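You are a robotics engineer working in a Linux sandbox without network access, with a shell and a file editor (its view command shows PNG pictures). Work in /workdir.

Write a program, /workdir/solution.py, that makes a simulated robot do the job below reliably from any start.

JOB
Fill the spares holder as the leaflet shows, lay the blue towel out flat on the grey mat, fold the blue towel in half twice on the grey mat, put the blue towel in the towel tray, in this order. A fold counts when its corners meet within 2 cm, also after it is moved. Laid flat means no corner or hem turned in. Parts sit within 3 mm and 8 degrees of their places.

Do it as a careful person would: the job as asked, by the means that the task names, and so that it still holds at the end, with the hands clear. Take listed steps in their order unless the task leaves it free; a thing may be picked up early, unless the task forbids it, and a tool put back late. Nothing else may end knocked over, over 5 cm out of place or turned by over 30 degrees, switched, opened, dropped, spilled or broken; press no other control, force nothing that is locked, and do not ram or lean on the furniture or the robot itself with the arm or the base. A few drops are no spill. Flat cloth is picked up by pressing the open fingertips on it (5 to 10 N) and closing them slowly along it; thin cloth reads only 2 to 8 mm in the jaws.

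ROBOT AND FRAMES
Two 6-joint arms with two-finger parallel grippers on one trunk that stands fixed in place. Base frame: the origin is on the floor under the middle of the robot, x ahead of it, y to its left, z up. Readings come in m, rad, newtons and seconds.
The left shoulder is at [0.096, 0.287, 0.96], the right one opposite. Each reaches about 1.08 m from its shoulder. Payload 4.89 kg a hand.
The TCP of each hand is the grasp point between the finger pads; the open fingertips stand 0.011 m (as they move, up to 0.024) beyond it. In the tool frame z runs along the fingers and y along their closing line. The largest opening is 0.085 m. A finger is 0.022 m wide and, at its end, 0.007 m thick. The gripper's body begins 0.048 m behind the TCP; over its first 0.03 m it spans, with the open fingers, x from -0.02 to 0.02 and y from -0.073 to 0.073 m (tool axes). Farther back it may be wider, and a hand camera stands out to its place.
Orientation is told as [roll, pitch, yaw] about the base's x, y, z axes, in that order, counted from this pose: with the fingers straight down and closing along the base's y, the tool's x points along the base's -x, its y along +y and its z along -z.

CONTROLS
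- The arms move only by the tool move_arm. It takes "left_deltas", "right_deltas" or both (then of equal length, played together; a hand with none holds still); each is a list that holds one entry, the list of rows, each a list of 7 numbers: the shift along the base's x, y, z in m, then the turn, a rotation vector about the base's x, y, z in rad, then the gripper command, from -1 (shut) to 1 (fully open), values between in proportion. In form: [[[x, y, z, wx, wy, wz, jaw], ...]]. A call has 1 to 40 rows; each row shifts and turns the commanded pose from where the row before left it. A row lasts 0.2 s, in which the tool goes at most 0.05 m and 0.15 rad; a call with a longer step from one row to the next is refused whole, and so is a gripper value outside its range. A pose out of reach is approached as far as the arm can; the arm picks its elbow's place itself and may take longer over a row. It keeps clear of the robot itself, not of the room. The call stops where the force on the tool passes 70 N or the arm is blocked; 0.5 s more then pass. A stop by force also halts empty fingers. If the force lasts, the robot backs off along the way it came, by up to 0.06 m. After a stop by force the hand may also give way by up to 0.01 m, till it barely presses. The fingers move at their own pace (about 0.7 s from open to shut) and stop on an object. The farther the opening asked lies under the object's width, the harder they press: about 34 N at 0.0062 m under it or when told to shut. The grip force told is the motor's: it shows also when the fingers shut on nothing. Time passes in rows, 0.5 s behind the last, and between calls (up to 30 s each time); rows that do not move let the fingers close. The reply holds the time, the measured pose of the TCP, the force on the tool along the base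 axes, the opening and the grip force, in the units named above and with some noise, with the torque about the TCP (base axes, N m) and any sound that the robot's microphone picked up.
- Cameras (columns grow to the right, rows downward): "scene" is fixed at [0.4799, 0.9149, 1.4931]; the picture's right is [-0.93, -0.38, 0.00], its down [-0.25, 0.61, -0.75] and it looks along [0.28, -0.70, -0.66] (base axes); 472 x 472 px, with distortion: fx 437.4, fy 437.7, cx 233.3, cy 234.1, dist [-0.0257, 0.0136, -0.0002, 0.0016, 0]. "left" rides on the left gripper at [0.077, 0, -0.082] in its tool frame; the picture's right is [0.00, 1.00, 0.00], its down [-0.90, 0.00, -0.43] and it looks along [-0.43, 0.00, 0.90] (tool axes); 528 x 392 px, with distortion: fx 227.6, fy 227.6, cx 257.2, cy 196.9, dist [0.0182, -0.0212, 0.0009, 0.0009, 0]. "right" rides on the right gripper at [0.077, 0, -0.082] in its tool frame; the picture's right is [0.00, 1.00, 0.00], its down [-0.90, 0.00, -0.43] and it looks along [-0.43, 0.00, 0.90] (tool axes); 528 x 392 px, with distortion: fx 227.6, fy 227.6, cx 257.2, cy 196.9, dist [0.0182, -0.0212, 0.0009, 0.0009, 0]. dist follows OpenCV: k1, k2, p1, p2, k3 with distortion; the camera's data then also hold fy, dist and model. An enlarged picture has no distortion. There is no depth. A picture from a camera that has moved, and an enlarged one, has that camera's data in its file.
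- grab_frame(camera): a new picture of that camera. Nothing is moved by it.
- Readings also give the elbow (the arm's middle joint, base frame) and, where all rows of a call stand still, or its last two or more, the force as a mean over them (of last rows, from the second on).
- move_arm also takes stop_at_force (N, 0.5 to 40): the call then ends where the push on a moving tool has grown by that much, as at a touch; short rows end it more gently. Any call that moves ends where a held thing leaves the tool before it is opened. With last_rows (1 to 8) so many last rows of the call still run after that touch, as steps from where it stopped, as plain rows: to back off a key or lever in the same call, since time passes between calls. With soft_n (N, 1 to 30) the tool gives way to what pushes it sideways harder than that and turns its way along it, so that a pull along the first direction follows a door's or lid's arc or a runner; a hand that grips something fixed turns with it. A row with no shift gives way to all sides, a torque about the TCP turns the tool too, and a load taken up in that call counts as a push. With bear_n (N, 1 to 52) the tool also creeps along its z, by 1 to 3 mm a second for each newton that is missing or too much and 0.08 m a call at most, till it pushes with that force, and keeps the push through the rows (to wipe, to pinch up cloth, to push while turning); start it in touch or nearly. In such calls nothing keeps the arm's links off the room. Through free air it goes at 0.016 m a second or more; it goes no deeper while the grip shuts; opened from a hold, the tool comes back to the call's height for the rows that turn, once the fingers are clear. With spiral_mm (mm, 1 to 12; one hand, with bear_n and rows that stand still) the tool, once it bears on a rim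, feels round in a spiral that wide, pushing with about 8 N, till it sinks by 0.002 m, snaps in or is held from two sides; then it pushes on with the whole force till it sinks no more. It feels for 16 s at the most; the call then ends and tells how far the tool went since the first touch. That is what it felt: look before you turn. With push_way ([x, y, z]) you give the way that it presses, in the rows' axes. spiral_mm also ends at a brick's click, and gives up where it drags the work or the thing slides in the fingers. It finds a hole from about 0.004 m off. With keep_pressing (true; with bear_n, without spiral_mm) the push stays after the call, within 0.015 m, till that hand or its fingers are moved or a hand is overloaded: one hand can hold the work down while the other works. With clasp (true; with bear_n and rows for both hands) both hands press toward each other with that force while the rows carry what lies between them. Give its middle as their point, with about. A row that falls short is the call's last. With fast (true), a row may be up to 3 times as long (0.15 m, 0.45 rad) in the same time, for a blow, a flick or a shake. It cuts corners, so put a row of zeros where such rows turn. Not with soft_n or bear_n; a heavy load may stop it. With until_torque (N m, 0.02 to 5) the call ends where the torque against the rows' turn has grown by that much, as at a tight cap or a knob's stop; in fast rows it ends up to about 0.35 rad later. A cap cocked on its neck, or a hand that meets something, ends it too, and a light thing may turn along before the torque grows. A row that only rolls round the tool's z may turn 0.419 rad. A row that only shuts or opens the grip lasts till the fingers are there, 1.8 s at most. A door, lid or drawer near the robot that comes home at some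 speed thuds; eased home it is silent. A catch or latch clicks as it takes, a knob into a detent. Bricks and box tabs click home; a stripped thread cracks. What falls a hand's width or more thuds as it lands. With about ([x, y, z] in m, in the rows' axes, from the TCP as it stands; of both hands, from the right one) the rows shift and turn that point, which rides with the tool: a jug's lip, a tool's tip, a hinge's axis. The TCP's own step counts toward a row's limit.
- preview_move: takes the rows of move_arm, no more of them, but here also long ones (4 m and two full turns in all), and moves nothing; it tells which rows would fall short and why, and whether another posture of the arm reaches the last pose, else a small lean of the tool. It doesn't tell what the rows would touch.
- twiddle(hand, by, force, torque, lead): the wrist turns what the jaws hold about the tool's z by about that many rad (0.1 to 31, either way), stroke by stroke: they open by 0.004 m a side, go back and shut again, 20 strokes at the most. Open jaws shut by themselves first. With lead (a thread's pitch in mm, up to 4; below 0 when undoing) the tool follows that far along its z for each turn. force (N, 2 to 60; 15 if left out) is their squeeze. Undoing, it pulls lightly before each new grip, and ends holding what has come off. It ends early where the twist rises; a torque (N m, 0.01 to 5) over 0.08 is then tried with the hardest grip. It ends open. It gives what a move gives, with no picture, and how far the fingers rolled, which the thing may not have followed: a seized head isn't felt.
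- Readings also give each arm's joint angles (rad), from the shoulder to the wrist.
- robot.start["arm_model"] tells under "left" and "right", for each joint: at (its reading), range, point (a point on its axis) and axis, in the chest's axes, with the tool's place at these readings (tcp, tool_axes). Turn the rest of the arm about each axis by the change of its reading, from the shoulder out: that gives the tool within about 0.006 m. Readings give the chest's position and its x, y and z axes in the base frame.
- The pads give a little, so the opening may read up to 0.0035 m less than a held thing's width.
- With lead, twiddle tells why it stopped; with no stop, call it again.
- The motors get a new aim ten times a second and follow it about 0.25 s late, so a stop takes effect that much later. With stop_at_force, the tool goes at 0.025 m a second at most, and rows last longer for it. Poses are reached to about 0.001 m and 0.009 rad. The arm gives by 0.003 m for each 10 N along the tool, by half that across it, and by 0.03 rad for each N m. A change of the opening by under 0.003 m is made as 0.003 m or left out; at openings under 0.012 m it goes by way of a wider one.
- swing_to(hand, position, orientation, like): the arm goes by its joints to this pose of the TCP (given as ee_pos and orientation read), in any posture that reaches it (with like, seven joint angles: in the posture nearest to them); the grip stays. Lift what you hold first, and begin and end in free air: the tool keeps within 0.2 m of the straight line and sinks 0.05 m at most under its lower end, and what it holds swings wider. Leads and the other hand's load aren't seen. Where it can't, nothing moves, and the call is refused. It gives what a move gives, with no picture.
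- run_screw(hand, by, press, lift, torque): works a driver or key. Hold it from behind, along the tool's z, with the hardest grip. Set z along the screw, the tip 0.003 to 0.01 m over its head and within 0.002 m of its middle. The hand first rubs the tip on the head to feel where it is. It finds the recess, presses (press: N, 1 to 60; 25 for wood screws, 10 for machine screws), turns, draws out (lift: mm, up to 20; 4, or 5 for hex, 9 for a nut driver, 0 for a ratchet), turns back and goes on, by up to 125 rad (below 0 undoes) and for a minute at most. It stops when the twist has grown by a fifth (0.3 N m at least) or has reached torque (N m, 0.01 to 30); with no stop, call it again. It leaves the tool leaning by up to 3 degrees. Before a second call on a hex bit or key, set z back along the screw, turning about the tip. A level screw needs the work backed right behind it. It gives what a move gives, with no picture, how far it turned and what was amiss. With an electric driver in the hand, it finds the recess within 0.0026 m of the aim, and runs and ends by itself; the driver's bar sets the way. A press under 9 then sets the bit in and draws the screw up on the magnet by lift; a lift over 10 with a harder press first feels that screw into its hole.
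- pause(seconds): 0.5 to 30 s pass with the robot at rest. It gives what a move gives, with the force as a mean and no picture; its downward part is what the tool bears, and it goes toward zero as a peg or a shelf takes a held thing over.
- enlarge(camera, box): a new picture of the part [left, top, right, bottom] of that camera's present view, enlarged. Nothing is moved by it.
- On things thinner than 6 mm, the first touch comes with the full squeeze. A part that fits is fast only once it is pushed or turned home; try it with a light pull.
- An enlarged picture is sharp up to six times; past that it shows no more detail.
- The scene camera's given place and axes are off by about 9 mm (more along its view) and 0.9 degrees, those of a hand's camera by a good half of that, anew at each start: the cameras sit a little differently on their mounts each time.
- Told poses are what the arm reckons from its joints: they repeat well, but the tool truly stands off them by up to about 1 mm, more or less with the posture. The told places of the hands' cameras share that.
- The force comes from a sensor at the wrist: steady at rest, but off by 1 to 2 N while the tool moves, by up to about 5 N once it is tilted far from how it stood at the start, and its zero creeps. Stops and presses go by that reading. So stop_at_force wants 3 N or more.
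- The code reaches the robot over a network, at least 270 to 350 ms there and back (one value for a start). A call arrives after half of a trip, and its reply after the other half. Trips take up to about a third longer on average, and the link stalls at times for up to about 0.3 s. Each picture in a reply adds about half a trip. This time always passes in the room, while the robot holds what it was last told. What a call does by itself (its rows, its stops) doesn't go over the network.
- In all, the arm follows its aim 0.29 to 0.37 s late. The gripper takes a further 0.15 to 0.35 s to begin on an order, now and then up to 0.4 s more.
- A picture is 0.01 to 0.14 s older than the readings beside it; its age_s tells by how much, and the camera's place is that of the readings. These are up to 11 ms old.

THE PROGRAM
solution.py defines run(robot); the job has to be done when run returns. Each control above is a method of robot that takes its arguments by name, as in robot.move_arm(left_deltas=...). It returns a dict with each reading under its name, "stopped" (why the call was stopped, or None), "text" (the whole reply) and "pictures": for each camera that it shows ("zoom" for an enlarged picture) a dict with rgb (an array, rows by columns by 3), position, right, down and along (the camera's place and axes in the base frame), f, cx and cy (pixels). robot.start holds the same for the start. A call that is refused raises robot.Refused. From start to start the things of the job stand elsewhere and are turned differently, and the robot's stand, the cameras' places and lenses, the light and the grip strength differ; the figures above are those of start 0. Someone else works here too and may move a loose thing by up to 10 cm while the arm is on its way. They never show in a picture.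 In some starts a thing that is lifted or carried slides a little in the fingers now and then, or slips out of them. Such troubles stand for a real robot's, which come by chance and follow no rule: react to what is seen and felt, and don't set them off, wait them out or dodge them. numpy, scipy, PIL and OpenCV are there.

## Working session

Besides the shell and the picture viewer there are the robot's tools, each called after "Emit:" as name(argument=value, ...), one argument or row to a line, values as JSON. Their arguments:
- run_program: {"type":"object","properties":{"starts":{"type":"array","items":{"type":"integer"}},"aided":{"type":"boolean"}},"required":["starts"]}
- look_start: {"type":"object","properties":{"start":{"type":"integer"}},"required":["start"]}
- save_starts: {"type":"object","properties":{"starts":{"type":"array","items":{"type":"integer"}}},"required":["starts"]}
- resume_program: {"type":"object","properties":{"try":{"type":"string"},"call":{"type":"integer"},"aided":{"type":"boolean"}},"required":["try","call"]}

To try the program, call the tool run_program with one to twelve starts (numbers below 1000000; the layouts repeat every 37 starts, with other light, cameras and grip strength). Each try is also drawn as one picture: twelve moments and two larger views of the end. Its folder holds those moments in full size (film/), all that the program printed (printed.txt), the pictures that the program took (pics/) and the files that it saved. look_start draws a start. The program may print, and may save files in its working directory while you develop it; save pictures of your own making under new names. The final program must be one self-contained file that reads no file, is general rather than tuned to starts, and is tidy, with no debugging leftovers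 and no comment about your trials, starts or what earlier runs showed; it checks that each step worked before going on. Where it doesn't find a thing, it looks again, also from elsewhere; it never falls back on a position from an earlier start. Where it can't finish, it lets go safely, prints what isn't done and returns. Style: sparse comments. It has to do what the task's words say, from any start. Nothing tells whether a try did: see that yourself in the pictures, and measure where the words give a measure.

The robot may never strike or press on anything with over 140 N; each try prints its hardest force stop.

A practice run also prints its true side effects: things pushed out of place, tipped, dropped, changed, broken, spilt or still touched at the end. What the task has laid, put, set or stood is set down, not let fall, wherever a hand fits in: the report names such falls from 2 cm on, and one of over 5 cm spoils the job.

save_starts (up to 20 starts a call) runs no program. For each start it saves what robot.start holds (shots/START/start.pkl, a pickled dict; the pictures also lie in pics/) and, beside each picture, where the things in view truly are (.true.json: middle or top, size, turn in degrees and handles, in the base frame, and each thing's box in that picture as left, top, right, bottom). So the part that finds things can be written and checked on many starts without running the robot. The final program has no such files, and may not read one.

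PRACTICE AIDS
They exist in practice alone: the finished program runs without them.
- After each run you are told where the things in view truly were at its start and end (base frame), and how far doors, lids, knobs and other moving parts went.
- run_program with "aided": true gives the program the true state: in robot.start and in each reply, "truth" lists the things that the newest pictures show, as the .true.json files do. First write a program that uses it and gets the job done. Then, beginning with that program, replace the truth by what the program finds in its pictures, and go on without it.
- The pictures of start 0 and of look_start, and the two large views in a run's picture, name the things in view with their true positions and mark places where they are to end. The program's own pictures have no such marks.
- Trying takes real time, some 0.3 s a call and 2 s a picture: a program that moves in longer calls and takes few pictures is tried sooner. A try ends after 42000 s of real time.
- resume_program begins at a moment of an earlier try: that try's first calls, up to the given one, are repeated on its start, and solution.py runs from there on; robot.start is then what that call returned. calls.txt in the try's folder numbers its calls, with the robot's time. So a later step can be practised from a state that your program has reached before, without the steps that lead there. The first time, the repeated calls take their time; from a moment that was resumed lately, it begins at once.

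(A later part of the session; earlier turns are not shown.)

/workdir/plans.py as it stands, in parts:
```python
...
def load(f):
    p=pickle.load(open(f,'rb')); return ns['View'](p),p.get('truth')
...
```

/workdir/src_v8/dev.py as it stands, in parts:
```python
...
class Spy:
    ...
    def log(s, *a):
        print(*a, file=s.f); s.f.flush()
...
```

```bash
cd /workdir && cat src/30_parts.py
```

```text
# log(red / green), log(blue / green) and log(brightness), all against the grey mat: means, then spreads
MATERIALS = {
    "table": ((-0.14, -0.15, -0.15), (0.045, 0.05, 0.4)),
    "shade": ((-0.14, -0.16, -0.8), (0.05, 0.06, 0.3)),
    "mat": ((0.0, 0.0, -0.1), (0.03, 0.03, 0.35)),
    "wood": ((0.27, -0.35, -0.2), (0.06, 0.08, 0.5)),
    "brass": ((0.26, -0.85, -0.4), (0.1, 0.22, 0.6)),
    "copper": ((0.48, -0.48, -0.1), (0.1, 0.14, 0.6)),
    "pink": ((0.38, -0.01, -0.3), (0.13, 0.08, 0.7)),
    "white": ((0.02, -0.11, 0.05), (0.045, 0.05, 0.5)),
    "black": ((-0.03, -0.14, -1.75), (0.13, 0.14, 0.35)),
}

# steps: (radius, from, to, material) up the axis; grip: (height of the fingertips, width there)
Kind = namedtuple("Kind", "name steps top bore grip")
WIDE_CUP = Kind("wide cup", ((0.015, 0, 0.027, "white"), (0.0115, 0.04, 0.048, "white")), "bright", 0.009, (0.018, 0.03))
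GAS_LENS = Kind("gas lens", ((0.011, 0, 0.02, "brass"), (0.0047, 0.027, 0.0445, "copper")), "copper", 0, (0.029, 0.0095))
SMALL_CUP = Kind("small cup", ((0.009, 0, 0.027, "pink"), (0.0065, 0.038, 0.047, "pink")), "pink", 0.0042, (0.018, 0.018))
BACK_CAP = Kind("back cap", ((0.0075, 0, 0.028, "black"), (0.004, 0.028, 0.042, "brass")), "brass", 0, (0.018, 0.015))

# the leaflet's plan, in its order: the part, and its hole from the holder's middle (back, left)
LEAFLET = [(kind, np.array([back, left])) for kind, back, lefts in (
    (WIDE_CUP, 0.024, (0.0884, 0.0402)), (GAS_LENS, 0.024, (-0.0047, -0.0465, -0.0884)),
    (SMALL_CUP, -0.024, (0.0884, 0.0443, 0.0004)), (BACK_CAP, -0.024, (-0.0445, -0.0884))) for left in lefts]
HOLDER = np.array([0.096, 0.23])
HOLDER_HEIGHT = 0.0185
HOLE_DEPTH = 0.0135

KINDS = (WIDE_CUP, GAS_LENS, SMALL_CUP, BACK_CAP)
Part = namedtuple("Part", "kind foot axis score")
Grip = namedtuple("Grip", "height width lean")
LEVEL_AXES = [np.append(heading(angle), 0) for angle in np.radians(np.arange(0, 360, 15))]


def ring(count, first=0.0, last=2 * np.pi):
    angles = first + (last - first) * (np.arange(count) + 0.5) / count
    return np.stack([np.cos(angles), np.sin(angles)], -1)


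def sample(image, pixels):
    flat = pixels.reshape(-1, 2).astype(np.float32)
    sheet = np.resize(flat, (len(flat) // 1024 + 1, 1024, 2))
    found = cv2.remap(image, sheet, None, cv2.INTER_LINEAR).reshape(-1, *image.shape[2:])
    return found[:len(flat)].reshape(*pixels.shape[:-1], *image.shape[2:])


class Sight:
    """A view sorted into materials, in which parts and holes can be found."""

    def __init__(self, view, grey):
        self.view = view
        colour = cv2.GaussianBlur(view.rgb.astype(np.float32), (0, 0), 0.6) / np.float32(grey) + 0.03
        self.tone = np.log(colour + 0.12)
        r, g, b = np.moveaxis(colour, -1, 0)
        values = np.log(np.dstack([r / g, b / g, (r + g + b) / 3]))
        odds = {name: np.exp(-0.5 * (((values - mean) / spread) ** 2).sum(-1)) for name, (mean, spread) in MATERIALS.items()}
        total = sum(odds.values()) + 0.003
        self.maps = {name: (odd / total).astype(np.float32) for name, odd in odds.items()}
        self.maps["ground"] = sum(self.maps[name] for name in ("table", "shade", "mat", "wood"))
        self.maps["bright"] = self.maps["white"] * np.clip(3 * values[..., 2] + 1.5, 0, 1).astype(np.float32)
        self.maps["dark"] = np.clip(-1.6 * values[..., 2] - 0.4, 0, 1).astype(np.float32)

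    def frame(self, feet, axis):
        """Across the axis: the ways toward the camera and sideways."""
        side = np.cross(axis, self.view.place - feet)
        side /= np.linalg.norm(side, axis=-1, keepdims=True)
        return np.stack([np.cross(side, axis), side, np.broadcast_to(axis, side.shape)], -2)

    def likeness(self, kind, feet, axis, lowest=0.0):
        """For each cue to such a part at each of the feet: how much of it shows, and how much is in view."""
        cues = []
        for radius, low, high, material in kind.steps:
            heights = np.linspace(max(low, lowest) + 0.002, high - 0.002, 3)
            cues.append((material, [(*xy, z) for xy in radius * ring(3, -1.3, 1.3) for z in heights]))
        if axis[2] > 0.5:
            cues.append((kind.top, [(*xy, high) for xy in ring(8) * (radius + kind.bore) / 2]))
            if kind.bore:
                cues.append(("dark", [(*xy, high) for xy in ring(4) * kind.bore / 2]))
            cues.append(("ground", [(*xy, lowest + 0.002) for xy in ring(6, -2, 2) * (kind.steps[0][0] + 0.004)]))
        else:
            cues += [("ground", [(0, side * (radius + 0.003), z) for z in np.linspace(low + 0.003, high, 3)])
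                     for radius, low, high, _ in kind.steps for side in (1, -1)]
            cues += [("ground", [(0, side * 0.003, z) for side in (1, -1)]) for z in (-0.004 - kind.steps[0][0], high + 0.004 + radius)]
        frames, shown = self.frame(feet, axis), []
        side_on = np.clip(2.5 * np.linalg.norm(np.cross(axis, self.view.place - feet), axis=1) / np.linalg.norm(self.view.place - feet, axis=1), 0, 1)
        for material, spots in cues:
            points = feet[:, None] + np.array(spots) @ frames
            clear = clear_of_fingers(self.view, points) * side_on[:, None] ** 2
            shown.append(((sample(self.maps[material], self.view.project(points)) * clear).mean(1), clear.mean(1)))
        return np.array(shown)

    def contrast(self, points, normals, shifts):
        """The strength of the edges along an outline, for each shift of it."""
        depth = np.linalg.norm(points.mean(0) - self.view.place)
        normals = normals * max(0.0004, 0.9 * depth / self.view.matrix[0, 0])
        pixels = [self.view.project(points + shifts[:, None] + sign * normals) for sign in (1, -1)]
        inside = np.all((pixels[0] > 2) & (pixels[0] < np.array(self.tone.shape[1::-1]) - 3), (0, 2))
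        step = np.linalg.norm(sample(self.tone, pixels[0]) - sample(self.tone, pixels[1]), axis=-1)
        return np.tanh(step[:, inside] / 0.7).mean(1) if inside.any() else np.zeros(len(shifts))

    def best_shift(self, points, normals, reach, ways=np.eye(3)[:2]):
        shift = np.zeros(3)
        for half, cell in ((reach, 0.0004), (0.0005, 0.0001)):
            steps = np.arange(-half, half + cell / 2, cell)
            shifts = shift + np.stack(np.meshgrid(*[steps] * len(ways)), -1).reshape(-1, len(ways)) @ ways
            strength = self.contrast(points, normals, shifts)
            shift = shifts[np.argmax(strength)]
        return shift, strength.max()

    def outline(self, kind, foot, axis=UP, top=True, below=1.0):
        """Points on a part's visible edges, with their outward normals."""
        spots = []
        for radius, low, high, _ in kind.steps:
            heights = np.arange(low + 0.001, min(high, below), 0.002)
            spots += [(0, s * radius, z, 0, s, 0) for z in heights for s in (1, -1)]
        if top:
            spots += [(*(way * r), high, *way, 0) for r in (radius, kind.bore) if r for way in ring(32)]
        spots += [(*(way * kind.steps[0][0]), 0, *way, 0) for way in ring(20, -1.3, 1.3)]
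        spots, frame = np.array(spots), self.frame(foot, axis)
        return foot + spots[:, :3] @ frame, spots[:, 3:] @ frame


def agreement(sights, kind, feet, axis, lowest=0.0):
    shown = np.sum([s.likeness(kind, feet, axis, lowest) for s in sights], 0)
    cues = shown[:, 0] / np.maximum(shown[:, 1], 0.6)
    strict = 0.5 if axis[2] else 0.7
    return np.minimum((1 - strict) * cues.mean(0) + strict * cues.min(0), 0.99)


def find_parts(sights, kind, ground, axes=(UP,)):
    """Those points of the ground at which the sights agree on a part of this kind, the best first."""
    radius, _, high, material = kind.steps[0]
    found = []
    for axis in axes:
        feet = ground + UP * radius * (1 - axis[2])
        fronts = [feet + axis * high / 2 + radius * s.frame(feet, axis)[:, 0] for s in sights]
        feet = feet[np.max([sample(s.maps[material], s.view.project(p)) for s, p in zip(sights, fronts)], 0) > 0.3]
        if len(feet):
            scores = agreement(sights, kind, feet, axis)
            found += [Part(kind, foot, axis, score) for foot, score in zip(feet, scores) if score > 0.4]
    return apart(found)


def middle_of(part):
    return part.foot + part.axis * 0.02


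def apart(parts):
    """The best of those parts that claim the same spot."""
    kept = []
    for part in sorted(parts, key=lambda p: -p.score):
        if all(distance(middle_of(part)[:2], middle_of(k)[:2]) > 0.004 + part.kind.steps[0][0] + 0.8 * k.kind.steps[0][0] for k in kept):
            kept.append(part)
    return kept


def gap_to_box(points, middle, way, half):
    """Distances of points from a rectangle whose first side runs along way."""
    local = (np.atleast_2d(points)[:, :2] - middle[:2]) @ np.array([way, across(way)]).T
    return np.linalg.norm(np.maximum(abs(local) - half, 0), axis=1)


class HolderWork:
    """Fills the spares holder with the left hand."""

    hand = "left"

    def __init__(self, arms, bench):
        self.arms, self.bench = arms, bench
        self.top = bench.table_z + HOLDER_HEIGHT
        self.grid = Grid(bench.mat + [-0.01, 0.3], np.array([0.25, 0.36]), 0.002)
        self.middle = self.turn = self.spots = self.held = None
        self.parts, self.filled, self.missed = [], {}, False

    def note(self, *a):
        pass

    def hole(self, index):
        back, left = LEAFLET[index][1]
        return np.array([*(self.middle + back * heading(self.turn) + left * across(heading(self.turn))), self.top])

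    def sight(self, point=None, half=110):
        """An enlarged picture round the point, or of all that the fingers leave free."""
        view = self.arms.look(self.hand, [82, 0, 442, 270]) if point is None else self.arms.look_at(self.hand, point, half)
        return Sight(view, self.bench.grey[self.hand])

    def locate_holder(self, sights):
        wood = np.max([s.view.plan(self.grid, self.top, s.maps["wood"]) for s in sights], 0)
        wood = np.min([np.where(clear_of_fingers(s.view, self.grid.points(self.top)), s.view.plan(self.grid, self.top, 1 - s.maps["table"] - s.maps["mat"]), 1)
                       for s in sights] + [wood], 0)
        fill = ndimage.uniform_filter(wood, np.round(HOLDER / self.grid.cell).astype(int) | 1, mode="constant")
        best = np.unravel_index(np.argmax(fill), fill.shape)
        if fill[best] < 0.5:
            raise Trouble("the holder was not found")
        self.middle = self.grid.place(best[::-1])
        fits = []
        for self.turn in np.radians(np.arange(-3, 3.1, 0.5)):
            fits.append((*sights[0].best_shift(*self.rims(), 0.006), self.turn))
        shift, _, self.turn = max(fits, key=lambda fit: fit[1])
        self.middle = self.middle + shift[:2]

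    def rims(self, near=None):
        """The rims of the empty holes, with their normals."""
        ways = np.c_[ring(24), np.zeros(24)]
        empty = [k for k in range(len(LEAFLET)) if k not in self.filled and (near is None or distance(self.hole(k), near) < 0.07)]
        points = [self.hole(k) + ways * (LEAFLET[k][0].steps[0][0] + 0.0003) for k in empty]
        return np.concatenate(points), np.tile(ways, (len(empty), 1))

    def ground(self, sights):
        """The points of the table, the mat and the holder on which a part could stand."""
        points = self.grid.points(0)
        on_holder = gap_to_box(points.reshape(-1, 3), self.middle, heading(self.turn), HOLDER / 2).reshape(self.grid.shape) < 0.003
        points[..., 2] = np.where(on_holder, self.top, self.bench.floor(points))
        green = np.max([s.view.plan(self.grid, self.bench.table_z, s.maps["table"] + s.maps["shade"]) for s in sights], 0)
        level = ndimage.binary_opening(green > 0.6, iterations=2) | (points[..., 2] > self.bench.table_z)
        level = cv2.morphologyEx(np.pad(level, 40).astype(np.uint8), cv2.MORPH_CLOSE, np.ones((31, 31)))[40:-40, 40:-40]
        return points[ndimage.binary_erosion(level, iterations=4)]

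    def survey(self):
        """Look at the holder and the parts from several sides."""
        arms, sights = self.arms, []
        for offset, yaw in (((-0.14, 0.38), 0.0), ((-0.04, 0.2), 1.3), ((-0.07, 0.48), -1.1), ((-0.16, 0.12), 0.0)):
            arms.move({self.hand: pose(self.bench.mat + offset, self.bench.table_z + 0.26, yaw, heading(yaw) * 0.15), self.hand + "_width": FULL_OPEN})
            sights.append(self.sight())
        if self.spots is None:
            self.locate_holder(sights)
            self.spots = self.ground(sights)
        seats = [Part(kind, self.hole(k) - UP * HOLE_DEPTH, UP, 1.0) for k, (kind, _) in enumerate(LEAFLET)]
        scores = [agreement(sights, seat.kind, seat.foot[None], UP, HOLE_DEPTH)[0] for seat in seats]
        self.filled = {k: seat for k, seat in enumerate(seats) if scores[k] > 0.33}
        self.parts = self.loose([p for kind in KINDS for p in find_parts(sights, kind, self.spots)])
        sure = [p.kind for p in [*self.parts, *self.filled.values()] if p.score > 0.48]
        missing = [kind for kind in KINDS if sure.count(kind) < sum(k is kind for k, _ in LEAFLET)]
        self.parts = self.loose(self.parts + [p for kind in missing for p in find_parts(sights, kind, self.spots, LEVEL_AXES)])
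        self.note("parts", self.parts)
        self.note("seats", np.array(scores))

    def loose(self, found):
        """Those of the found parts that aren't in the holder."""
        return [p for p in apart([*self.filled.values(), *found]) if p.score < 1]

    def look_closer(self, part):
        """The part's exact place as seen from above it; its neighbours are noted anew."""
        sight = self.sight(middle_of(part))
        near = self.spots[np.linalg.norm(self.spots - part.foot, axis=1) < 0.065]
        seen = self.loose([p for kind in KINDS for p in find_parts([sight], kind, near)])
        axes = [axis for axis in LEVEL_AXES if abs(axis @ part.axis) > 0.85]
        again = [p for p in (find_parts([sight], part.kind, near, axes) if axes else seen)
                 if p.kind is part.kind and distance(middle_of(p), middle_of(part)) < (0.02 if axes else 0.008)]
        self.parts = [p for p in apart(self.parts + seen) if distance(middle_of(p), middle_of(part)) > 0.014]
        if not again:
            raise Trouble(f"the {part.kind.name} is no longer where it was")
        if axes:
            return again[0]
        return again[0]._replace(foot=again[0].foot + sight.best_shift(*sight.outline(part.kind, again[0].foot), 0.004)[0])

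    def room(self, xy, yaw, width, others, holder):
        """The least gap between the open fingers and the things round them."""
        gaps, way = [0.012], heading(yaw)
        for side in (1, -1):
            finger, half = xy + side * across(way) * (width / 2 + 0.0055), np.array([0.011, 0.0055])
            gaps += [gap_to_box(p.foot + p.axis * along, finger, way, half)[0] - p.kind.steps[0][0] for p in others for along in (0, 0.04)]
            if holder:
                corners = finger + (np.array([[1, 1], [1, -1], [-1, 1], [-1, -1]]) * half) @ np.array([way, across(way)])
                gaps.append(gap_to_box(corners, self.middle, heading(self.turn), HOLDER / 2).min() * 4 - 0.01)
        return min(gaps)

    def at(self, foot, grip, yaw):
        """The pose that holds, with this grip, an upright part whose foot is there."""
        p = tip_pose(foot[:2], foot[2] + grip.height, yaw, heading(yaw) * grip.lean, grip.width)
        return shifted(p, heading(yaw) * 0.01 * np.sin(grip.lean))

    def best_yaw(self, foot, grip, width, others):
        """The yaw with the most room at which the hand reaches down to the foot; and its merit."""
        radial, options = bearing(self.arms.outward(self.hand, foot)), [(-1.0, 0.0)]
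        low = foot[2] + grip.height < self.top + 0.0015
        for turn in np.radians(np.arange(-90, 91, 10)):
            p = self.at(foot, grip, radial + turn)
            if min(self.arms.spare_reach(self.hand, raised(p, dz)) for dz in (0, 0.07)) > 0.012:
                options.append((self.room(foot[:2], radial + turn, width, others, low) - 0.003 * abs(turn), radial + turn))
        return max(options)

    def plan_grip(self, part, index):
        """Merit, grip, and the yaws for picking the part and for setting it into its hole."""
        others = [p for p in self.parts if p is not part] + list(self.filled.values())
        plans = []
        for lean, higher in itertools.product((0.0, 0.12, 0.25, 0.4), (0.0, 0.003)):
            grip = Grip(part.kind.grip[0] + higher, part.kind.grip[1], lean)
            pick = self.best_yaw(part.foot, grip, part.kind.steps[0][0] * 2 + 0.007, others)
            put = self.best_yaw(self.hole(index) - UP * HOLE_DEPTH, grip, grip.width + 0.006, others)
            plans.append((min(pick[0], put[0]) + 0.1 * (pick[0] + put[0]) - 0.02 * lean - 2 * higher, grip, pick[1], put[1]))
        return max(plans)

    def travel(self, goal, width=None):
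        """Rise, then go over the parts to the goal."""
        arms, hand = self.arms, self.hand
        up = raised(arms.aim[hand], max(goal[2] - arms.aim[hand][2], 0))
        return arms.move({hand: up, "step": 0.025}, {hand: goal, hand + "_width": arms.opening[hand] if width is None else width, "step": 0.04})

    def clamp(self, kind, spot, width, opening):
        """Lower the open fingers round a part and shut them."""
        arms, hand = self.arms, self.hand
        clear = self.bench.table_z + 0.057 - fingertips(spot, width)[2]
        arms.move({hand: raised(spot, clear + 0.024), hand + "_width": opening, "rows": 2}, {hand: raised(spot, clear)})
        if arms.move({hand: spot, "step": 0.005}, stop_at_force=5) and arms.aim[hand][2] > spot[2] + 0.002:
            raise Trouble(f"the fingers met something beside the {kind.name}")
        arms.move({hand + "_width": 0.0})
        self.held = kind
        self.note("held", arms.width(hand), width)
        if abs(arms.width(hand) - width) > 0.005:
            self.release()
            raise Trouble(f"the {kind.name} is not in the fingers")

    def carry(self, goal):
        stopped = self.travel(goal)
        if self.arms.width(self.hand) < 0.004:
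            kind, self.held = self.held, None
            raise Trouble(f"the {kind.name} slipped from the fingers")
        if stopped:
            raise Trouble(stopped)

    def touch_down(self, most):
        self.arms.move({self.hand: raised(self.arms.aim[self.hand], -most), "step": 0.0015}, stop_at_force=4)

    def release(self):
        """Open a little and rise clear of the parts."""
        arms, hand = self.arms, self.hand
        rise = max(self.bench.table_z + 0.085 - fingertips(arms.aim[hand])[2], 0)
        arms.move({hand + "_width": max(arms.width(hand) + 0.006, 0.016)}, {hand: raised(arms.aim[hand], rise), "step": 0.02})
        self.held = None

    def free_spot(self):
        spots = [np.array([*(self.bench.mat + offset), self.bench.mat_z]) for offset in ((-0.13, 0.06), (-0.06, 0.1), (-0.14, 0.13))]
        return max(spots, key=lambda spot: min([0.12] + [distance(p.foot, spot) for p in self.parts]))

    def put_aside(self):
        """Stand what is still held on the mat."""
        arms, hand = self.arms, self.hand
        if self.held and arms.width(hand) > 0.004:
            spot = self.free_spot()
            yaw = bearing(arms.outward(hand, spot))
            down = tip_pose(spot[:2], spot[2] + self.held.grip[0] + 0.018, yaw, heading(yaw) * np.hypot(*arms.aim[hand][4:]), 0.02)
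            self.travel(raised(down, 0.05))
            arms.move({hand: down, "step": 0.02})
            self.touch_down(0.045)
        self.release()

    def pick(self, part, index):
        merit, grip, yaw, put_yaw = self.plan_grip(part, index)
        if merit < -0.5:
            raise Trouble(f"a {part.kind.name} is out of reach")
        self.travel(raised(self.at(part.foot, grip, yaw), 0.08 - grip.height), 0.06)
        part = self.look_closer(part)
        width, others = part.kind.steps[0][0] * 2 + 0.007, self.parts + list(self.filled.values())
        if self.room(part.foot[:2], yaw, width, others, False) < min(merit, 0.002):
            yaw = self.best_yaw(part.foot, grip, width, others)[1]
        self.note("pick", part.kind.name, part.foot, part.score, merit, np.array(grip), yaw, put_yaw)
        self.clamp(part.kind, self.at(part.foot, grip, yaw), grip.width, width)
        return grip, put_yaw

    def insert(self, index, grip, yaw):
        arms, hand, kind = self.arms, self.hand, self.held
        foot = np.array([*self.hole(index)[:2], self.bench.table_z + 0.066])
        self.carry(self.at(foot, grip, yaw))
        sight = self.sight(foot - UP * 0.012, 80)
        shift, _ = sight.best_shift(*self.rims(self.hole(index)), 0.003)
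        slide, seen = sight.best_shift(*sight.outline(kind, foot, top=False, below=0.012), 0.012, UP[None])
        self.note("hole", shift * 1000, "slide", slide[2] * 1000, seen, arms.width(hand))
        rim = self.at(self.hole(index) + shift, grip, yaw)
        arms.move({hand: shifted(arms.aim[hand], shift)}, {hand: raised(rim, 0.004 - min(slide[2], 0)), "step": 0.02})
        for spiral in (3, 6):
            arms.move({hand: arms.aim[hand], "rows": 8}, bear_n=8, push_way=[0, 0, -1], spiral_mm=spiral)
            sunk = rim[2] - arms.aim[hand][2]
            if sunk > HOLE_DEPTH - 0.003:
                break
        self.note("sunk", (rim[:3] - arms.aim[hand][:3]) * 1000)
        if sunk - min(slide[2] + 0.003, 0) < 0.006:
            raise Trouble(f"the {kind.name} did not go into its hole")
        self.release()
        self.filled[index] = Part(kind, self.hole(index) - UP * HOLE_DEPTH, UP, 1.0)

    def over_lying(self, part, xy, yaw, width, dz=0.0):
        """The pose with the fingertips at xy on the ground on which the part lies."""
        radial = bearing(self.arms.outward(self.hand, xy))
        yaw = radial + wrap(yaw - radial, np.pi)
        return self.arms.tips(self.hand, xy, part.foot[2] - part.kind.steps[0][0] + 0.0015 + dz, yaw, width=width, way=heading(yaw))

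    def room_beside(self, part, xy, yaw, opening):
        return self.room(xy, yaw, opening, self.parts + list(self.filled.values()), part.foot[2] < self.top)

    def move_clear(self, part):
        """Take a hemmed-in fallen part by its ends and lay it on the mat."""
        arms, hand, length = self.arms, self.hand, part.kind.steps[-1][2]
        yaw, middle = bearing(part.axis) + np.pi / 2, (part.foot + part.axis * length / 2)[:2]
        xy = max((middle + heading(yaw) * aside for aside in (0, 0.004, -0.004, 0.007, -0.007)),
                 key=lambda xy: min(self.room_beside(part, xy, yaw, length + 0.012), 0.002))
        self.travel(self.over_lying(part, xy, yaw, length, 0.085))
        self.clamp(part.kind, self.over_lying(part, xy, yaw, length), length, length + 0.012)
        spot = self.free_spot()
        down = tip_pose(spot[:2], spot[2] + 0.012, arms.aim[hand][3], arms.aim[hand][4:], length)
        self.carry(raised(down, 0.075))
        arms.move({hand: down, "step": 0.025})
        self.touch_down(0.018)
        self.release()

    def stand_up(self, part):
        """Bring a fallen part to the mat, take it aslant there and set it on its foot."""
        arms, hand, width = self.arms, self.hand, part.kind.steps[0][0] * 2
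        self.travel(self.over_lying(part, middle_of(part)[:2], bearing(part.axis), width, 0.085), 0.06)
        part = self.look_closer(part)
        self.note("pick", part.kind.name, middle_of(part), part.score, part.axis)
        body, yaw = (part.foot + 0.013 * part.axis)[:2], bearing(part.axis)
        hemmed_in = self.room_beside(part, body, yaw, width + 0.011) < -0.002
        by_ends, self.missed = hemmed_in != self.missed, not self.missed
        if by_ends:
            self.move_clear(part)
            self.missed = False
            return
        self.clamp(part.kind, self.over_lying(part, body, yaw, width), width, width + (0.005 if hemmed_in else 0.011))
        self.missed = False
        spot = self.free_spot()
        axis = across(arms.outward(hand, spot))
        sense = np.sign(heading(arms.aim[hand][3]) @ part.axis[:2])
        yaw, slant = bearing(sense * axis), (0.96 if sense > 0 else 0.61)
        level = tip_pose(spot[:2], spot[2] + 0.004, yaw, np.zeros(2), width)
        level[4:] = Rotation.from_euler("z", yaw - arms.aim[hand][3]).apply([*arms.aim[hand][4:], 0])[:2]
        self.carry(raised(level, 0.085))
        arms.move({hand: raised(level, 0.008), "step": 0.025})
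        self.touch_down(0.015)
        self.held = None
        aslant = tip_pose(spot[:2], spot[2] + 0.0015, yaw, -axis * slant, width)
        arms.move({hand + "_width": width + 0.007}, {hand: raised(aslant, 0.003), "rows": 8}, {hand: aslant}, {hand + "_width": 0.0})
        upright = tip_pose(spot[:2], spot[2] + 0.02, yaw, axis * (np.pi / 2 - slant), width)
        if arms.width(hand) > width - 0.005:
            arms.move({hand: raised(aslant, 0.03), "step": 0.015}, {hand: raised(upright, 0.01)}, {hand: upright})
            self.touch_down(0.02)
        self.release()

    def fill(self):
        """Set the parts into their holes in the leaflet's order, until a look shows them all there."""
        for _ in range(14):
            try:
                self.survey()
                empty = [index for index in range(len(LEAFLET)) if index not in self.filled]
                if not empty:
                    return
                for index in empty:
                    kind = LEAFLET[index][0]
                    choices = [p for p in self.parts if p.kind is kind]
                    if not choices:
                        raise Trouble(f"no {kind.name} was found")
                    part = max(choices, key=lambda p: min(p.score, 0.55) + (self.plan_grip(p, index)[0] if p.axis[2] else -0.05))
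                    if not part.axis[2]:
                        self.stand_up(part)
                        break
                    self.insert(index, *self.pick(part, index))
            except Trouble as trouble:
                print("holder:", trouble)
                self.note("trouble", str(trouble))
                self.put_aside()
        raise Trouble("the spares holder is not filled")
```

```bash
cd /workdir && for s in 3 8 11 22 24 2 10 21; do echo == $s; grep -hE "^# (result fold2|result tray|centre|tray)" runs/033_start$s/log.txt | cut -c1-200; done; ls runs/033_start8 | grep -v pkl | head -40; ls runs/033_start8/film
```

```text
== 3
# tray 255 [ 0.97  -0.346] 0.8599 true [1. 1.]
# result fold2 257 gaps [3, 5, 6, 6, 7, 9] [[-1, -1, 9], [0, 2, 1], [0, 0, 3], [-5, 1, 6]]
# result tray 273 gaps [4, 4, 8, 11, 11, 15] [[-94, 72, 10], [-104, 78, 1], [-100, 78, 3], [-97, 72, 7]]
# centre 273 [-16.8  11.7] [95. 83.]
== 8
# tray 251 [ 0.968 -0.344] 0.7437 true [ 3. -1.]
# result fold2 253 gaps [4, 5, 7, 9, 12, 14] [[-4, -2, 13], [3, 0, 1], [-1, 2, 2], [-3, 2, 5]]
# result tray 269 gaps [4, 4, 15, 18, 18, 20] [[-87, 63, 11], [-103, 71, 1], [-100, 72, 3], [-88, 65, 8]]
# centre 269 [-13.7   3.3] [93. 76.]
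== 11
# tray 255 [ 0.97  -0.344] 0.7624 true [ 1. -1.]
# result fold2 257 gaps [2, 7, 7, 7, 9, 9] [[-4, -2, 9], [-5, -7, 1], [-3, -7, 2], [-4, 0, 2]]
# result tray 273 gaps [3, 4, 6, 7, 8, 10] [[-95, 74, 10], [-98, 75, 1], [-95, 76, 2], [-95, 79, 5]]
# centre 273 [-17.3   9.7] [95. 81.]
== 22
# tray 257 [ 0.968 -0.344] 0.7629 true [ 3. -1.]
# result fold2 259 gaps [4, 4, 7, 7, 8, 11] [[-3, -1, 11], [1, 0, 1], [-1, 0, 4], [-5, 2, 4]]
# result tray 275 gaps [2, 7, 8, 8, 10, 16] [[-75, 82, 14], [-80, 90, 1], [-77, 89, 7], [-78, 87, 8]]
# centre 275 [-8.6 10.8] [93. 89.]
== 24
# tray 273 [ 0.968 -0.346] 0.8046 true [3. 1.]
# result fold2 275 gaps [6, 7, 7, 9, 12, 13] [[-11, -5, 7], [-7, 0, 9], [-1, 0, 11], [-8, -5, 1]]
# result tray 291 gaps [4, 6, 6, 8, 11, 13] [[-96, 68, 9], [-96, 74, 11], [-93, 72, 13], [-98, 69, 1]]
# centre 291 [-15.3   4.3] [94. 75.]
== 2
# tray 252 [ 0.972 -0.382] 0.7417 true [1. 5.]
# result fold2 254 gaps [5, 6, 10, 11, 13, 16] [[-6, -4, 8], [3, -3, 1], [-1, 2, 2], [-11, -4, 8]]
# result tray 270 gaps [2, 3, 14, 14, 14, 14] [[-102, 46, 24], [-106, 59, 21], [-106, 59, 24], [-104, 45, 23]]
# centre 270 [-20.9  -0.2] [95. 80.]
== 10
# tray 248 [ 0.972 -0.334] 0.7103 true [1. 3.]
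# result fold2 250 gaps [3, 4, 7, 8, 9, 10] [[-1, 0, 6], [-3, -6, 1], [-3, -9, 3], [-4, 0, 5]]
# result tray 266 gaps [3, 3, 7, 7, 9, 9] [[-98, 69, 8], [-102, 64, 1], [-100, 65, 3], [-100, 71, 7]]
# centre 266 [-17.    3.3] [95. 76.]
== 21
# tray 267 [ 1.018 -0.338] 0.5291 true [ 3. -7.]
# result fold2 269 gaps [2, 2, 3, 4, 4, 5] [[-2, -1, 7], [-4, -2, 2], [-4, -3, 4], [-4, -1, 6]]
# result tray 285 gaps [2, 4, 4, 6, 8, 10] [[-57, 60, 9], [-63, 63, 2], [-58, 62, 6], [-57, 63, 7]]
# centre 285 [ 11.9 -11.1] [94. 85.]
calls.txt
d_137.png
d_149.png
d_170.png
d_186.png
d_191.png
d_205.png
d_219.png
d_253.png
d_269.png
film
film.png
log.txt
pics
printed.txt
solution.py
00_0s.png
01_24s.png
02_57s.png
03_86s.png
04_115s.png
05_156s.png
06_208s.png
07_261s.png
08_334s.png
09_440s.png
10_544s.png
11_656s.png
```

```bash
cd /workdir && for d in runs/03[123]_start*; do echo -n "$(basename $d) "; grep -hE "^# (centre|tray |result tray)" $d/log.txt | sed -E 's/# tray [0-9]+ \[ *([0-9.]+) .*/T\1/; s/# centre [0-9]+//; s/# result tray [0-9]+ gaps \[.* ([0-9]+)\] \[(\[[^]]*\]).*/g\1 \2/' | tr '\n' ' '; echo; done
```

```text
031_start1 T1.018 g10 [-56, 80, 9] 
031_start16 T0.97 g210 [78, 83, 3] 
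031_start17 T0.97 g13 [-77, 95, 13] 
031_start18 
031_start2 T0.972 g39 [-1, 90, 10] 
031_start20 T0.97 g12 [-63, 108, 13] 
031_start21 T1.018 g13 [-53, 104, 23] 
031_start3 T0.97 g14 [-46, 106, 20] 
031_start4 T0.97 g9 [-49, 80, 1] 
031_start5 T0.968 g21 [-54, 106, 18] 
031_start6 T0.968 g18 [-63, 65, 17] 
031_start7 T0.97 g31 [-44, 103, 20] 
032_start10 T0.972 g24 [-75, 28, 17]  [  8.  -18.7] [98. 94.] T0.972 g12 [-73, 76, 5]  [-3.  -0.8] [75. 80.] 
032_start11 T0.97 g11 [-95, 47, 10]  [-12.   -7.4] [95. 82.] T0.968 g116 [-47, 60, 8]  [ 14.5 -18.9] [90. 99.] 
032_start12 T1.02 g9 [-67, 69, 1]  [ 5.1 -7.2] [81. 88.] T1.018 g20 [-64, 65, 14]  [2.6 2.3] [86. 79.] 
032_start13 T1.018 g21 [-88, 55, 12]  [-14.6   2.2] [95. 74.] T1.018 g11 [-68, 61, 9]  [  1.9 -16.4] [81. 98.] 
032_start14 T0.968 g10 [-77, 49, 12]  [  4.8 -12.4] [93. 83.] T0.966 g11 [-93, 51, 10]  [-11.2  -5.7] [91. 79.] 
032_start15 T0.97 g9 [-78, 73, 7]  [-2.9  5.1] [85. 79.] T0.97 g23 [-46, 63, 5]  [ 24.5 -16.8] [101.  97.] 
032_start19 T0.964 g11 [-96, 56, 12]  [-11.8  -4.9] [91. 79.] 
032_start22 T0.968 g33 [-70, 73, 26]  [-12.8  11.4] [84. 93.] T0.97 g18 [-72, 57, 8]  [  2.3 -15.8] [83. 97.] 
032_start23 T0.968 g15 [-80, 40, 6]  [  3.  -20.9] [93. 93.] T0.968 g12 [-33, 63, 5]  [ 27.  -20.9] [ 99. 103.] 
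032_start24 T0.968 g17 [-57, 45, 16]  [ 15.5 -17.7] [101.  89.] T0.968 g14 [-53, 40, 4]  [ 32.3 -26.5] [124.  96.] T0.968 g14 [-57, 60, 6]  [10.6 -9.9] [90. 91.] 
032_start8 T0.968 g19 [-73, 72, 17]  [-6.  -0.2] [82. 85.] T0.968 g13 [-59, 48, 10]  [ 21.4 -16.4] [110.  88.] 
032_start9 T0.968 g15 [-72, 67, 16]  [-2.3 -7.5] [76. 85.] T0.97 g19 [-62, 56, 11]  [ 13.6 -12.4] [98. 82.] 
033_start10 T0.972 g9 [-98, 69, 8]  [-17.    3.3] [95. 76.] 
033_start11 T0.97 g10 [-95, 74, 10]  [-17.3   9.7] [95. 81.] 
033_start2 T0.972 g14 [-102, 46, 24]  [-20.9  -0.2] [95. 80.] 
033_start20 T0.97 g22 [-79, 54, 7]  [ 3.6 -8. ] [90. 79.] 
033_start21 T1.018 g10 [-57, 60, 9]  [ 11.9 -11.1] [94. 85.] 
033_start22 T0.968 g16 [-75, 82, 14]  [-8.6 10.8] [93. 89.] 
033_start23 T0.968 g22 [-92, 76, 8]  [-13.7   5.8] [93. 78.] 
033_start24 T0.968 g13 [-96, 68, 9]  [-15.3   4.3] [94. 75.] 
033_start3 T0.97 g15 [-94, 72, 10]  [-16.8  11.7] [95. 83.] 
033_start6 T0.968 g21 [-85, 71, 9]  [-16.4   6.1] [95. 84.] 
033_start7 T0.966 g43 [-83, 64, 9]  [-8.5  9.2] [92. 93.] 
033_start8 T0.968 g20 [-87, 63, 11]  [-13.7   3.3] [93. 76.] 
```

View /workdir/runs/033_start8/film.png

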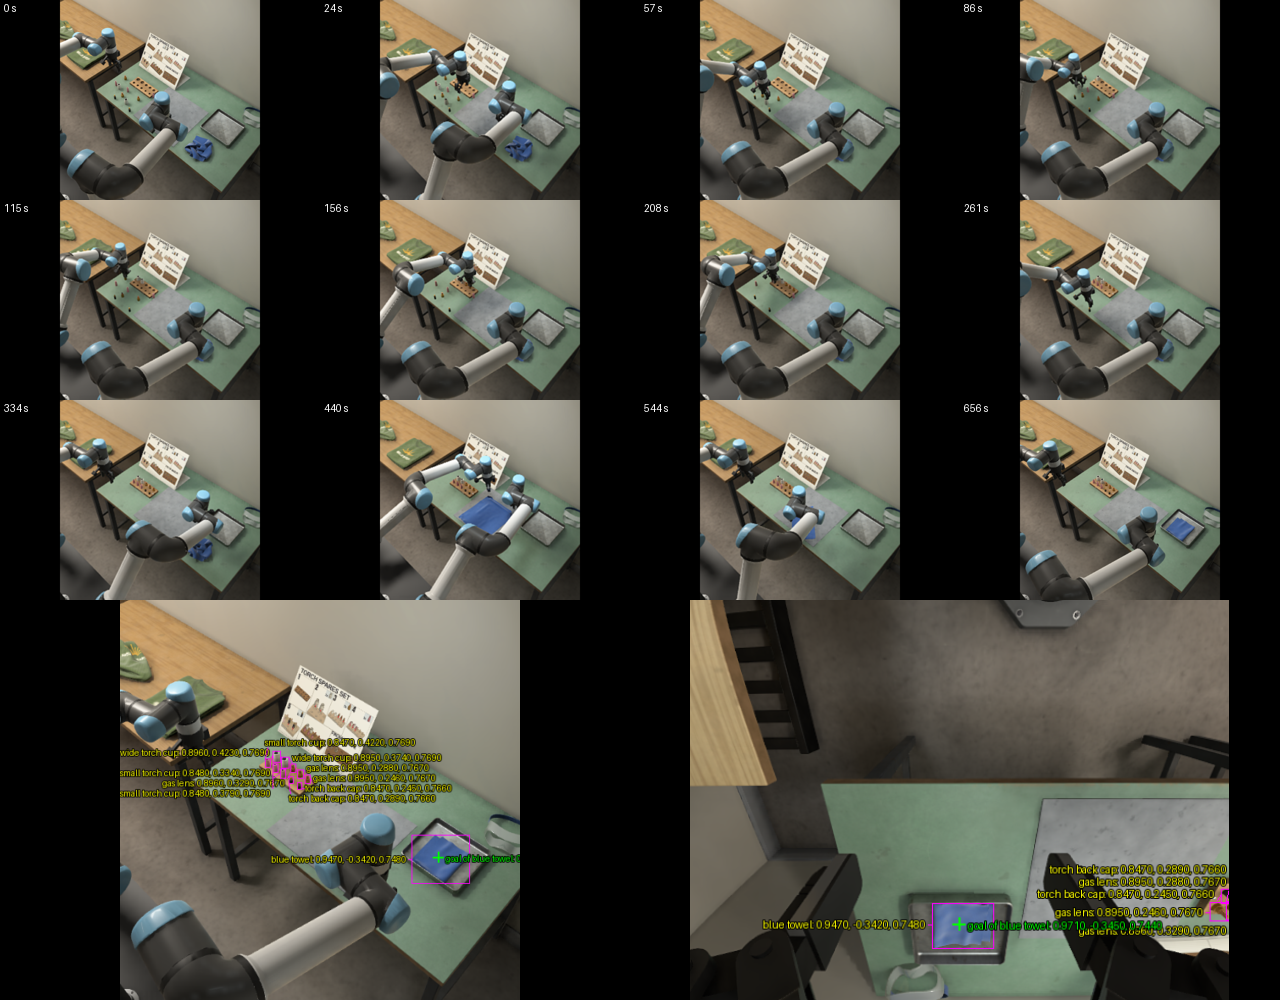

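```bash
cd /workdir && cat > t_tr.py <<'E'
import re,glob,sys,numpy as np
for d in sorted(glob.glob(f'runs/{sys.argv[1]}_start*')):
    last=None
    for l in open(d+'/log.txt'):
        m=re.match(r'# result (fold2|tray) \d+ gaps (\[.*?\]) (\[\[.*\]\])',l)
        if not m: continue
        g,c=eval(m[2]),np.array(eval(m[3]),float)
        if m[1]=='fold2': last=(g,c)
        elif last:
            b=np.argmin(last[1][:,2]); a=np.pi/4; R=np.array([[np.cos(a),-np.sin(a),0],[np.sin(a),np.cos(a),0],[0,0,1]])
            o=np.argsort(last[1][:,2])
            before=(last[1]-last[1][b])@R.T; after=c-c[b]
            print(d[5:], last[0][-1],'->',g[-1],'| moved',*[np.round(after[k]-before[k]).astype(int) for k in o[1:]],'| end',*[np.round(after[k]).astype(int) for k in o[1:]],'bottom at',c[b].astype(int)); last=None
E
python3 t_tr.py 03[23]
```

```text
032_start10 23 -> 24 | moved [4 4 0] [ 3  2 -3] [ 3 -6 -4] | end [2 2 0] [ -4 -11  13] [ -1 -16  16] bottom at [-74  44   1]
032_start10 14 -> 12 | moved [ 1  0 -1] [ 4 -6 -2] [ 7  2 -1] | end [0 2 1] [ 6  2 10] [ 3  3 11] bottom at [-73  74   4]
032_start11 12 -> 11 | moved [ 4  0 -1] [8 0 1] [ 9 -6 -1] | end [ 3 -1  1] [1 4 3] [ 1 -6  7] bottom at [-96  53   3]
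032_start11 114 -> 116 | moved [ 2 -6  0] [ 8 -5  1] [ 1 -1  1] | end [ 83 -81   2] [9 2 8] [6 5 8] bottom at [-56  58   0]
032_start12 9 -> 9 | moved [2 4 1] [7 3 2] [ 7 -1  1] | end [1 0 2] [0 0 4] [ 2 -5  7] bottom at [-67  69   1]
032_start12 16 -> 20 | moved [ 4 -1  1] [13 -6  1] [11 -4  0] | end [5 1 7] [  9 -13  13] [  5 -13  12] bottom at [-73  78   1]
032_start13 21 -> 21 | moved [4 3 2] [15 -3 -3] [15 -3 -3] | end [0 0 2] [  6 -15   8] [  7 -16  11] bottom at [-95  71   1]
032_start13 16 -> 11 | moved [2 3 0] [12  0  3] [10 -6  1] | end [1 7 3] [3 4 9] [ 2  2 11] bottom at [-69  54   6]
032_start14 11 -> 10 | moved [ 2  0 -1] [7 1 1] [ 7 -4  0] | end [ 1 -1  1] [ 1 -2  7] [ 1 -4  9] bottom at [-78  53   3]
032_start14 9 -> 11 | moved [1 0 1] [6 1 2] [ 8 -1  1] | end [3 1 5] [ 1 -1  6] [ 4 -5  9] bottom at [-97  56   1]
032_start15 7 -> 9 | moved [5 0 1] [5 0 1] [ 4 -6  1] | end [ 4 -1  3] [-1 -3  3] [ 0 -7  6] bottom at [-78  80   1]
032_start15 21 -> 23 | moved [6 0 2] [0 3 0] [ 5 -5  0] | end [-1  6  4] [ 1 -3  2] [ 13 -10  12] bottom at [-45  57   1]
032_start19 12 -> 11 | moved [ 0  2 -1] [4 2 0] [ 2 -3  0] | end [2 1 1] [-4  1  8] [-1  1 11] bottom at [-95  55   1]
032_start22 25 -> 33 | moved [0 0 0] [12 -2  5] [ 13 -16   2] | end [0 0 0] [15 -9 20] [ 12 -19  24] bottom at [-82  92   2]
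032_start22 12 -> 18 | moved [6 2 4] [14  3  4] [15 -1  5] | end [ 2 -6  5] [7 6 7] [16  2  9] bottom at [-79  51   1]
032_start23 16 -> 15 | moved [5 2 1] [-1 -3 -1] [ 5 -5 -2] | end [1 2 1] [ 1  2 -1] [ 4 -1 13] bottom at [-80  40   6]
032_start23 10 -> 12 | moved [1 2 1] [ 4 -1  2] [ 1 -4  2] | end [ 0 -2  4] [-4  0  9] [-5 -3 10] bottom at [-33  63   5]
032_start24 17 -> 17 | moved [ 5 -1  0] [ 2 -4 -3] [ 3 -9 -4] | end [ 9 -7 13] [  1 -10  10] [  2 -11  13] bottom at [-59  56   3]
032_start24 15 -> 14 | moved [-8 -2 -1] [-5  0 -1] [ 1 -1 -2] | end [ 5 -9  0] [ 4 -8  2] [10  4  2] bottom at [-53  40   4]
032_start24 15 -> 14 | moved [ 9  5 -1] [ 4 -2 -4] [ 6  0 -6] | end [ 0 11  7] [1 4 5] [9 0 9] bottom at [-58  56   1]
032_start8 20 -> 19 | moved [0 0 0] [ 5  1 -2] [ 0 -9  2] | end [0 0 0] [-3 -6  5] [ 7 -6 15] bottom at [-80  78   2]
032_start8 14 -> 13 | moved [1 3 1] [ 9  3 -2] [ 8 -1 -2] | end [2 1 6] [ 2 -3  8] [ 4 -9  8] bottom at [-61  51   2]
032_start9 14 -> 15 | moved [-6 -1 -4] [-6  0 -4] [-1 -6 -2] | end [-1  1 -4] [ 2 -1 -1] [ 0 -2 11] bottom at [-72  69   5]
032_start9 17 -> 19 | moved [-3 -3 -1] [ 3 -2 -1] [ 3 -6 -2] | end [ 0  7 -1] [1 4 9] [ 3 -5 13] bottom at [-63  52   2]
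033_start10 10 -> 9 | moved [0 3 0] [7 3 2] [ 7 -1  2] | end [2 1 2] [2 7 6] [4 5 7] bottom at [-102   64    1]
033_start11 9 -> 10 | moved [2 0 0] [ 7 -2  3] [ 6 -5  1] | end [3 1 1] [3 4 4] [ 3 -1  9] bottom at [-98  75   1]
033_start2 16 -> 14 | moved [ 6 -1  2] [10 -6 -4] [11 -3 -5] | end [0 0 3] [  4 -13   3] [  2 -14   2] bottom at [-106   59   21]
033_start20 22 -> 22 | moved [7 0 3] [5 1 1] [ 8 -6  1] | end [ 1 -3  3] [17 12  2] [4 2 6] bottom at [-83  52   1]
033_start21 5 -> 10 | moved [4 0 2] [ 7 -1  1] [ 5 -5  2] | end [ 5 -1  4] [6 0 5] [ 6 -3  7] bottom at [-63  63   2]
033_start22 11 -> 16 | moved [4 0 3] [8 0 4] [ 7 -4  3] | end [ 3 -1  6] [ 2 -3  7] [ 5 -8 13] bottom at [-80  90   1]
033_start23 27 -> 22 | moved [ 20  -2 -12] [ 24  -6 -11] [ 24  -9 -14] | end [  9  17 -10] [ 8 10 -8] [11 14 -6] bottom at [-103   62   14]
033_start24 13 -> 13 | moved [4 1 2] [5 1 2] [ 4 -5  2] | end [ 2 -1  8] [ 2  5 10] [ 5  3 12] bottom at [-98  69   1]
033_start3 9 -> 15 | moved [3 1 0] [10 -2  1] [ 9 -3  1] | end [4 0 2] [ 7 -6  6] [10 -6  9] bottom at [-104   78    1]
033_start6 17 -> 21 | moved [12  3 -4] [23  0 -1] [24 -3 -1] | end [ 9 16 -2] [14 -4  1] [18  3  5] bottom at [-103   68    4]
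033_start7 44 -> 43 | moved [-14  -1  -4] [-4  1 -6] [ 2 -1 -3] | end [-8 18 -2] [24 36 -4] [6 6 4] bottom at [-89  58   5]
033_start8 14 -> 20 | moved [7 2 1] [21 -3  3] [20 -2 -2] | end [3 1 2] [15 -6  7] [16 -8 10] bottom at [-103   71    1]
```

```bash
cd /workdir && cat > t_moved.py <<'E'
import glob,pickle,sys,numpy as np
from multiprocessing import Pool
def f(d):
    pos={}; out=[]
    for p in sorted(glob.glob(d+'/p[0-9]*.pkl')):
        try: T=pickle.load(open(p,'rb')).get('truth') or []
        except Exception: continue
        for t in T:
            n=t['name']
            if 'cup' in n or 'lens' in n or 'cap' in n: continue
            c=np.array(t.get('centre',t.get('top')))[:2]
            if n=='blue towel':
                if pos.get('touched'): continue
            if n in pos and np.linalg.norm(pos[n]-c)>0.004:
                out.append((p.split('/')[-1][:4],n,np.round((c-pos[n])*1000).astype(int).tolist()))
                if n=='blue towel': pos['touched']=True
            pos[n]=c
    return d,[o for o in out if o[1]!='blue towel'],sorted(k for k in pos if k!='touched')
if __name__=='__main__':
    names=set()
    for d,o,n in Pool(4).map(f,sorted(glob.glob('runs/0[123]*_start*'))):
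        names|=set(n)
        if o: print(d,o[:4])
    print(names)
E
python3 t_moved.py; cat runs/0[123]*/printed.txt | grep -h "holder" | sort | uniq -c | sort -rn | head -20; df -h . | tail -1; python3 -c "
import json;T=json.load(open('shots/0/pics/000_scene.true.json'))
for t in (T if isinstance(T,list) else T.get('things',T)): print(str(t)[:300])" 2>&1 | grep -v -E "cup|lens|cap"
```

```text
runs/023_start20 [('p171', 'towel tray', [32, -10])]
runs/032_start19 [('p286', 'towel tray', [19, -13]), ('p293', 'towel tray', [21, -14]), ('p293', 'safety goggles', [8, -1])]
{'towel tray', 'leaflet', 'safety goggles', 'blue towel', 'grey mat'}
     13 holder: the fingers met something beside the wide cup
     13 holder: the fingers met something beside the gas lens
     12 holder: the wide cup is no longer where it was
     10 holder: no gas lens was found
      9 holder: the wide cup is not in the fingers
      9 holder: the gas lens slipped from the fingers
      9 holder: no back cap was found
      5 the spares holder is not filled
      4 holder: the gas lens did not go into its hole
      3 holder: the back cap slipped from the fingers
      2 holder: the wide cup did not go into its hole
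      1 holder: the wide cup slipped from the fingers
      1 holder: the wide cup is no longer where it stood
      1 holder: the small cup is no longer where it was
      1 holder: the left hand can't reach [1.04 0.15]
      1 holder: the fingers met something beside the small cup
/dev/vda        252G   11G   71G  14% /
{'name': 'blue towel', 'centre': [0.715, -0.252, 0.758], 'corners': [[0.818, -0.275, 0.774], [0.811, -0.191, 0.741], [0.673, -0.175, 0.769], [0.636, -0.308, 0.747]], 'top_z': 0.796, 'own_corners': [[0.69, -0.246, 0.741], [0.642, -0.311, 0.773], [0.665, -0.296, 0.772], [0.811, -0.191, 0.741]], 'lies_
{'name': 'grey mat', 'top': [0.821, 0.1, 0.744], 'size': [0.39, 0.39], 'yaw': -90.0}
{'name': 'towel tray', 'top': [0.971, -0.245, 0.744], 'size': [0.224, 0.214], 'yaw': -90.0}
```

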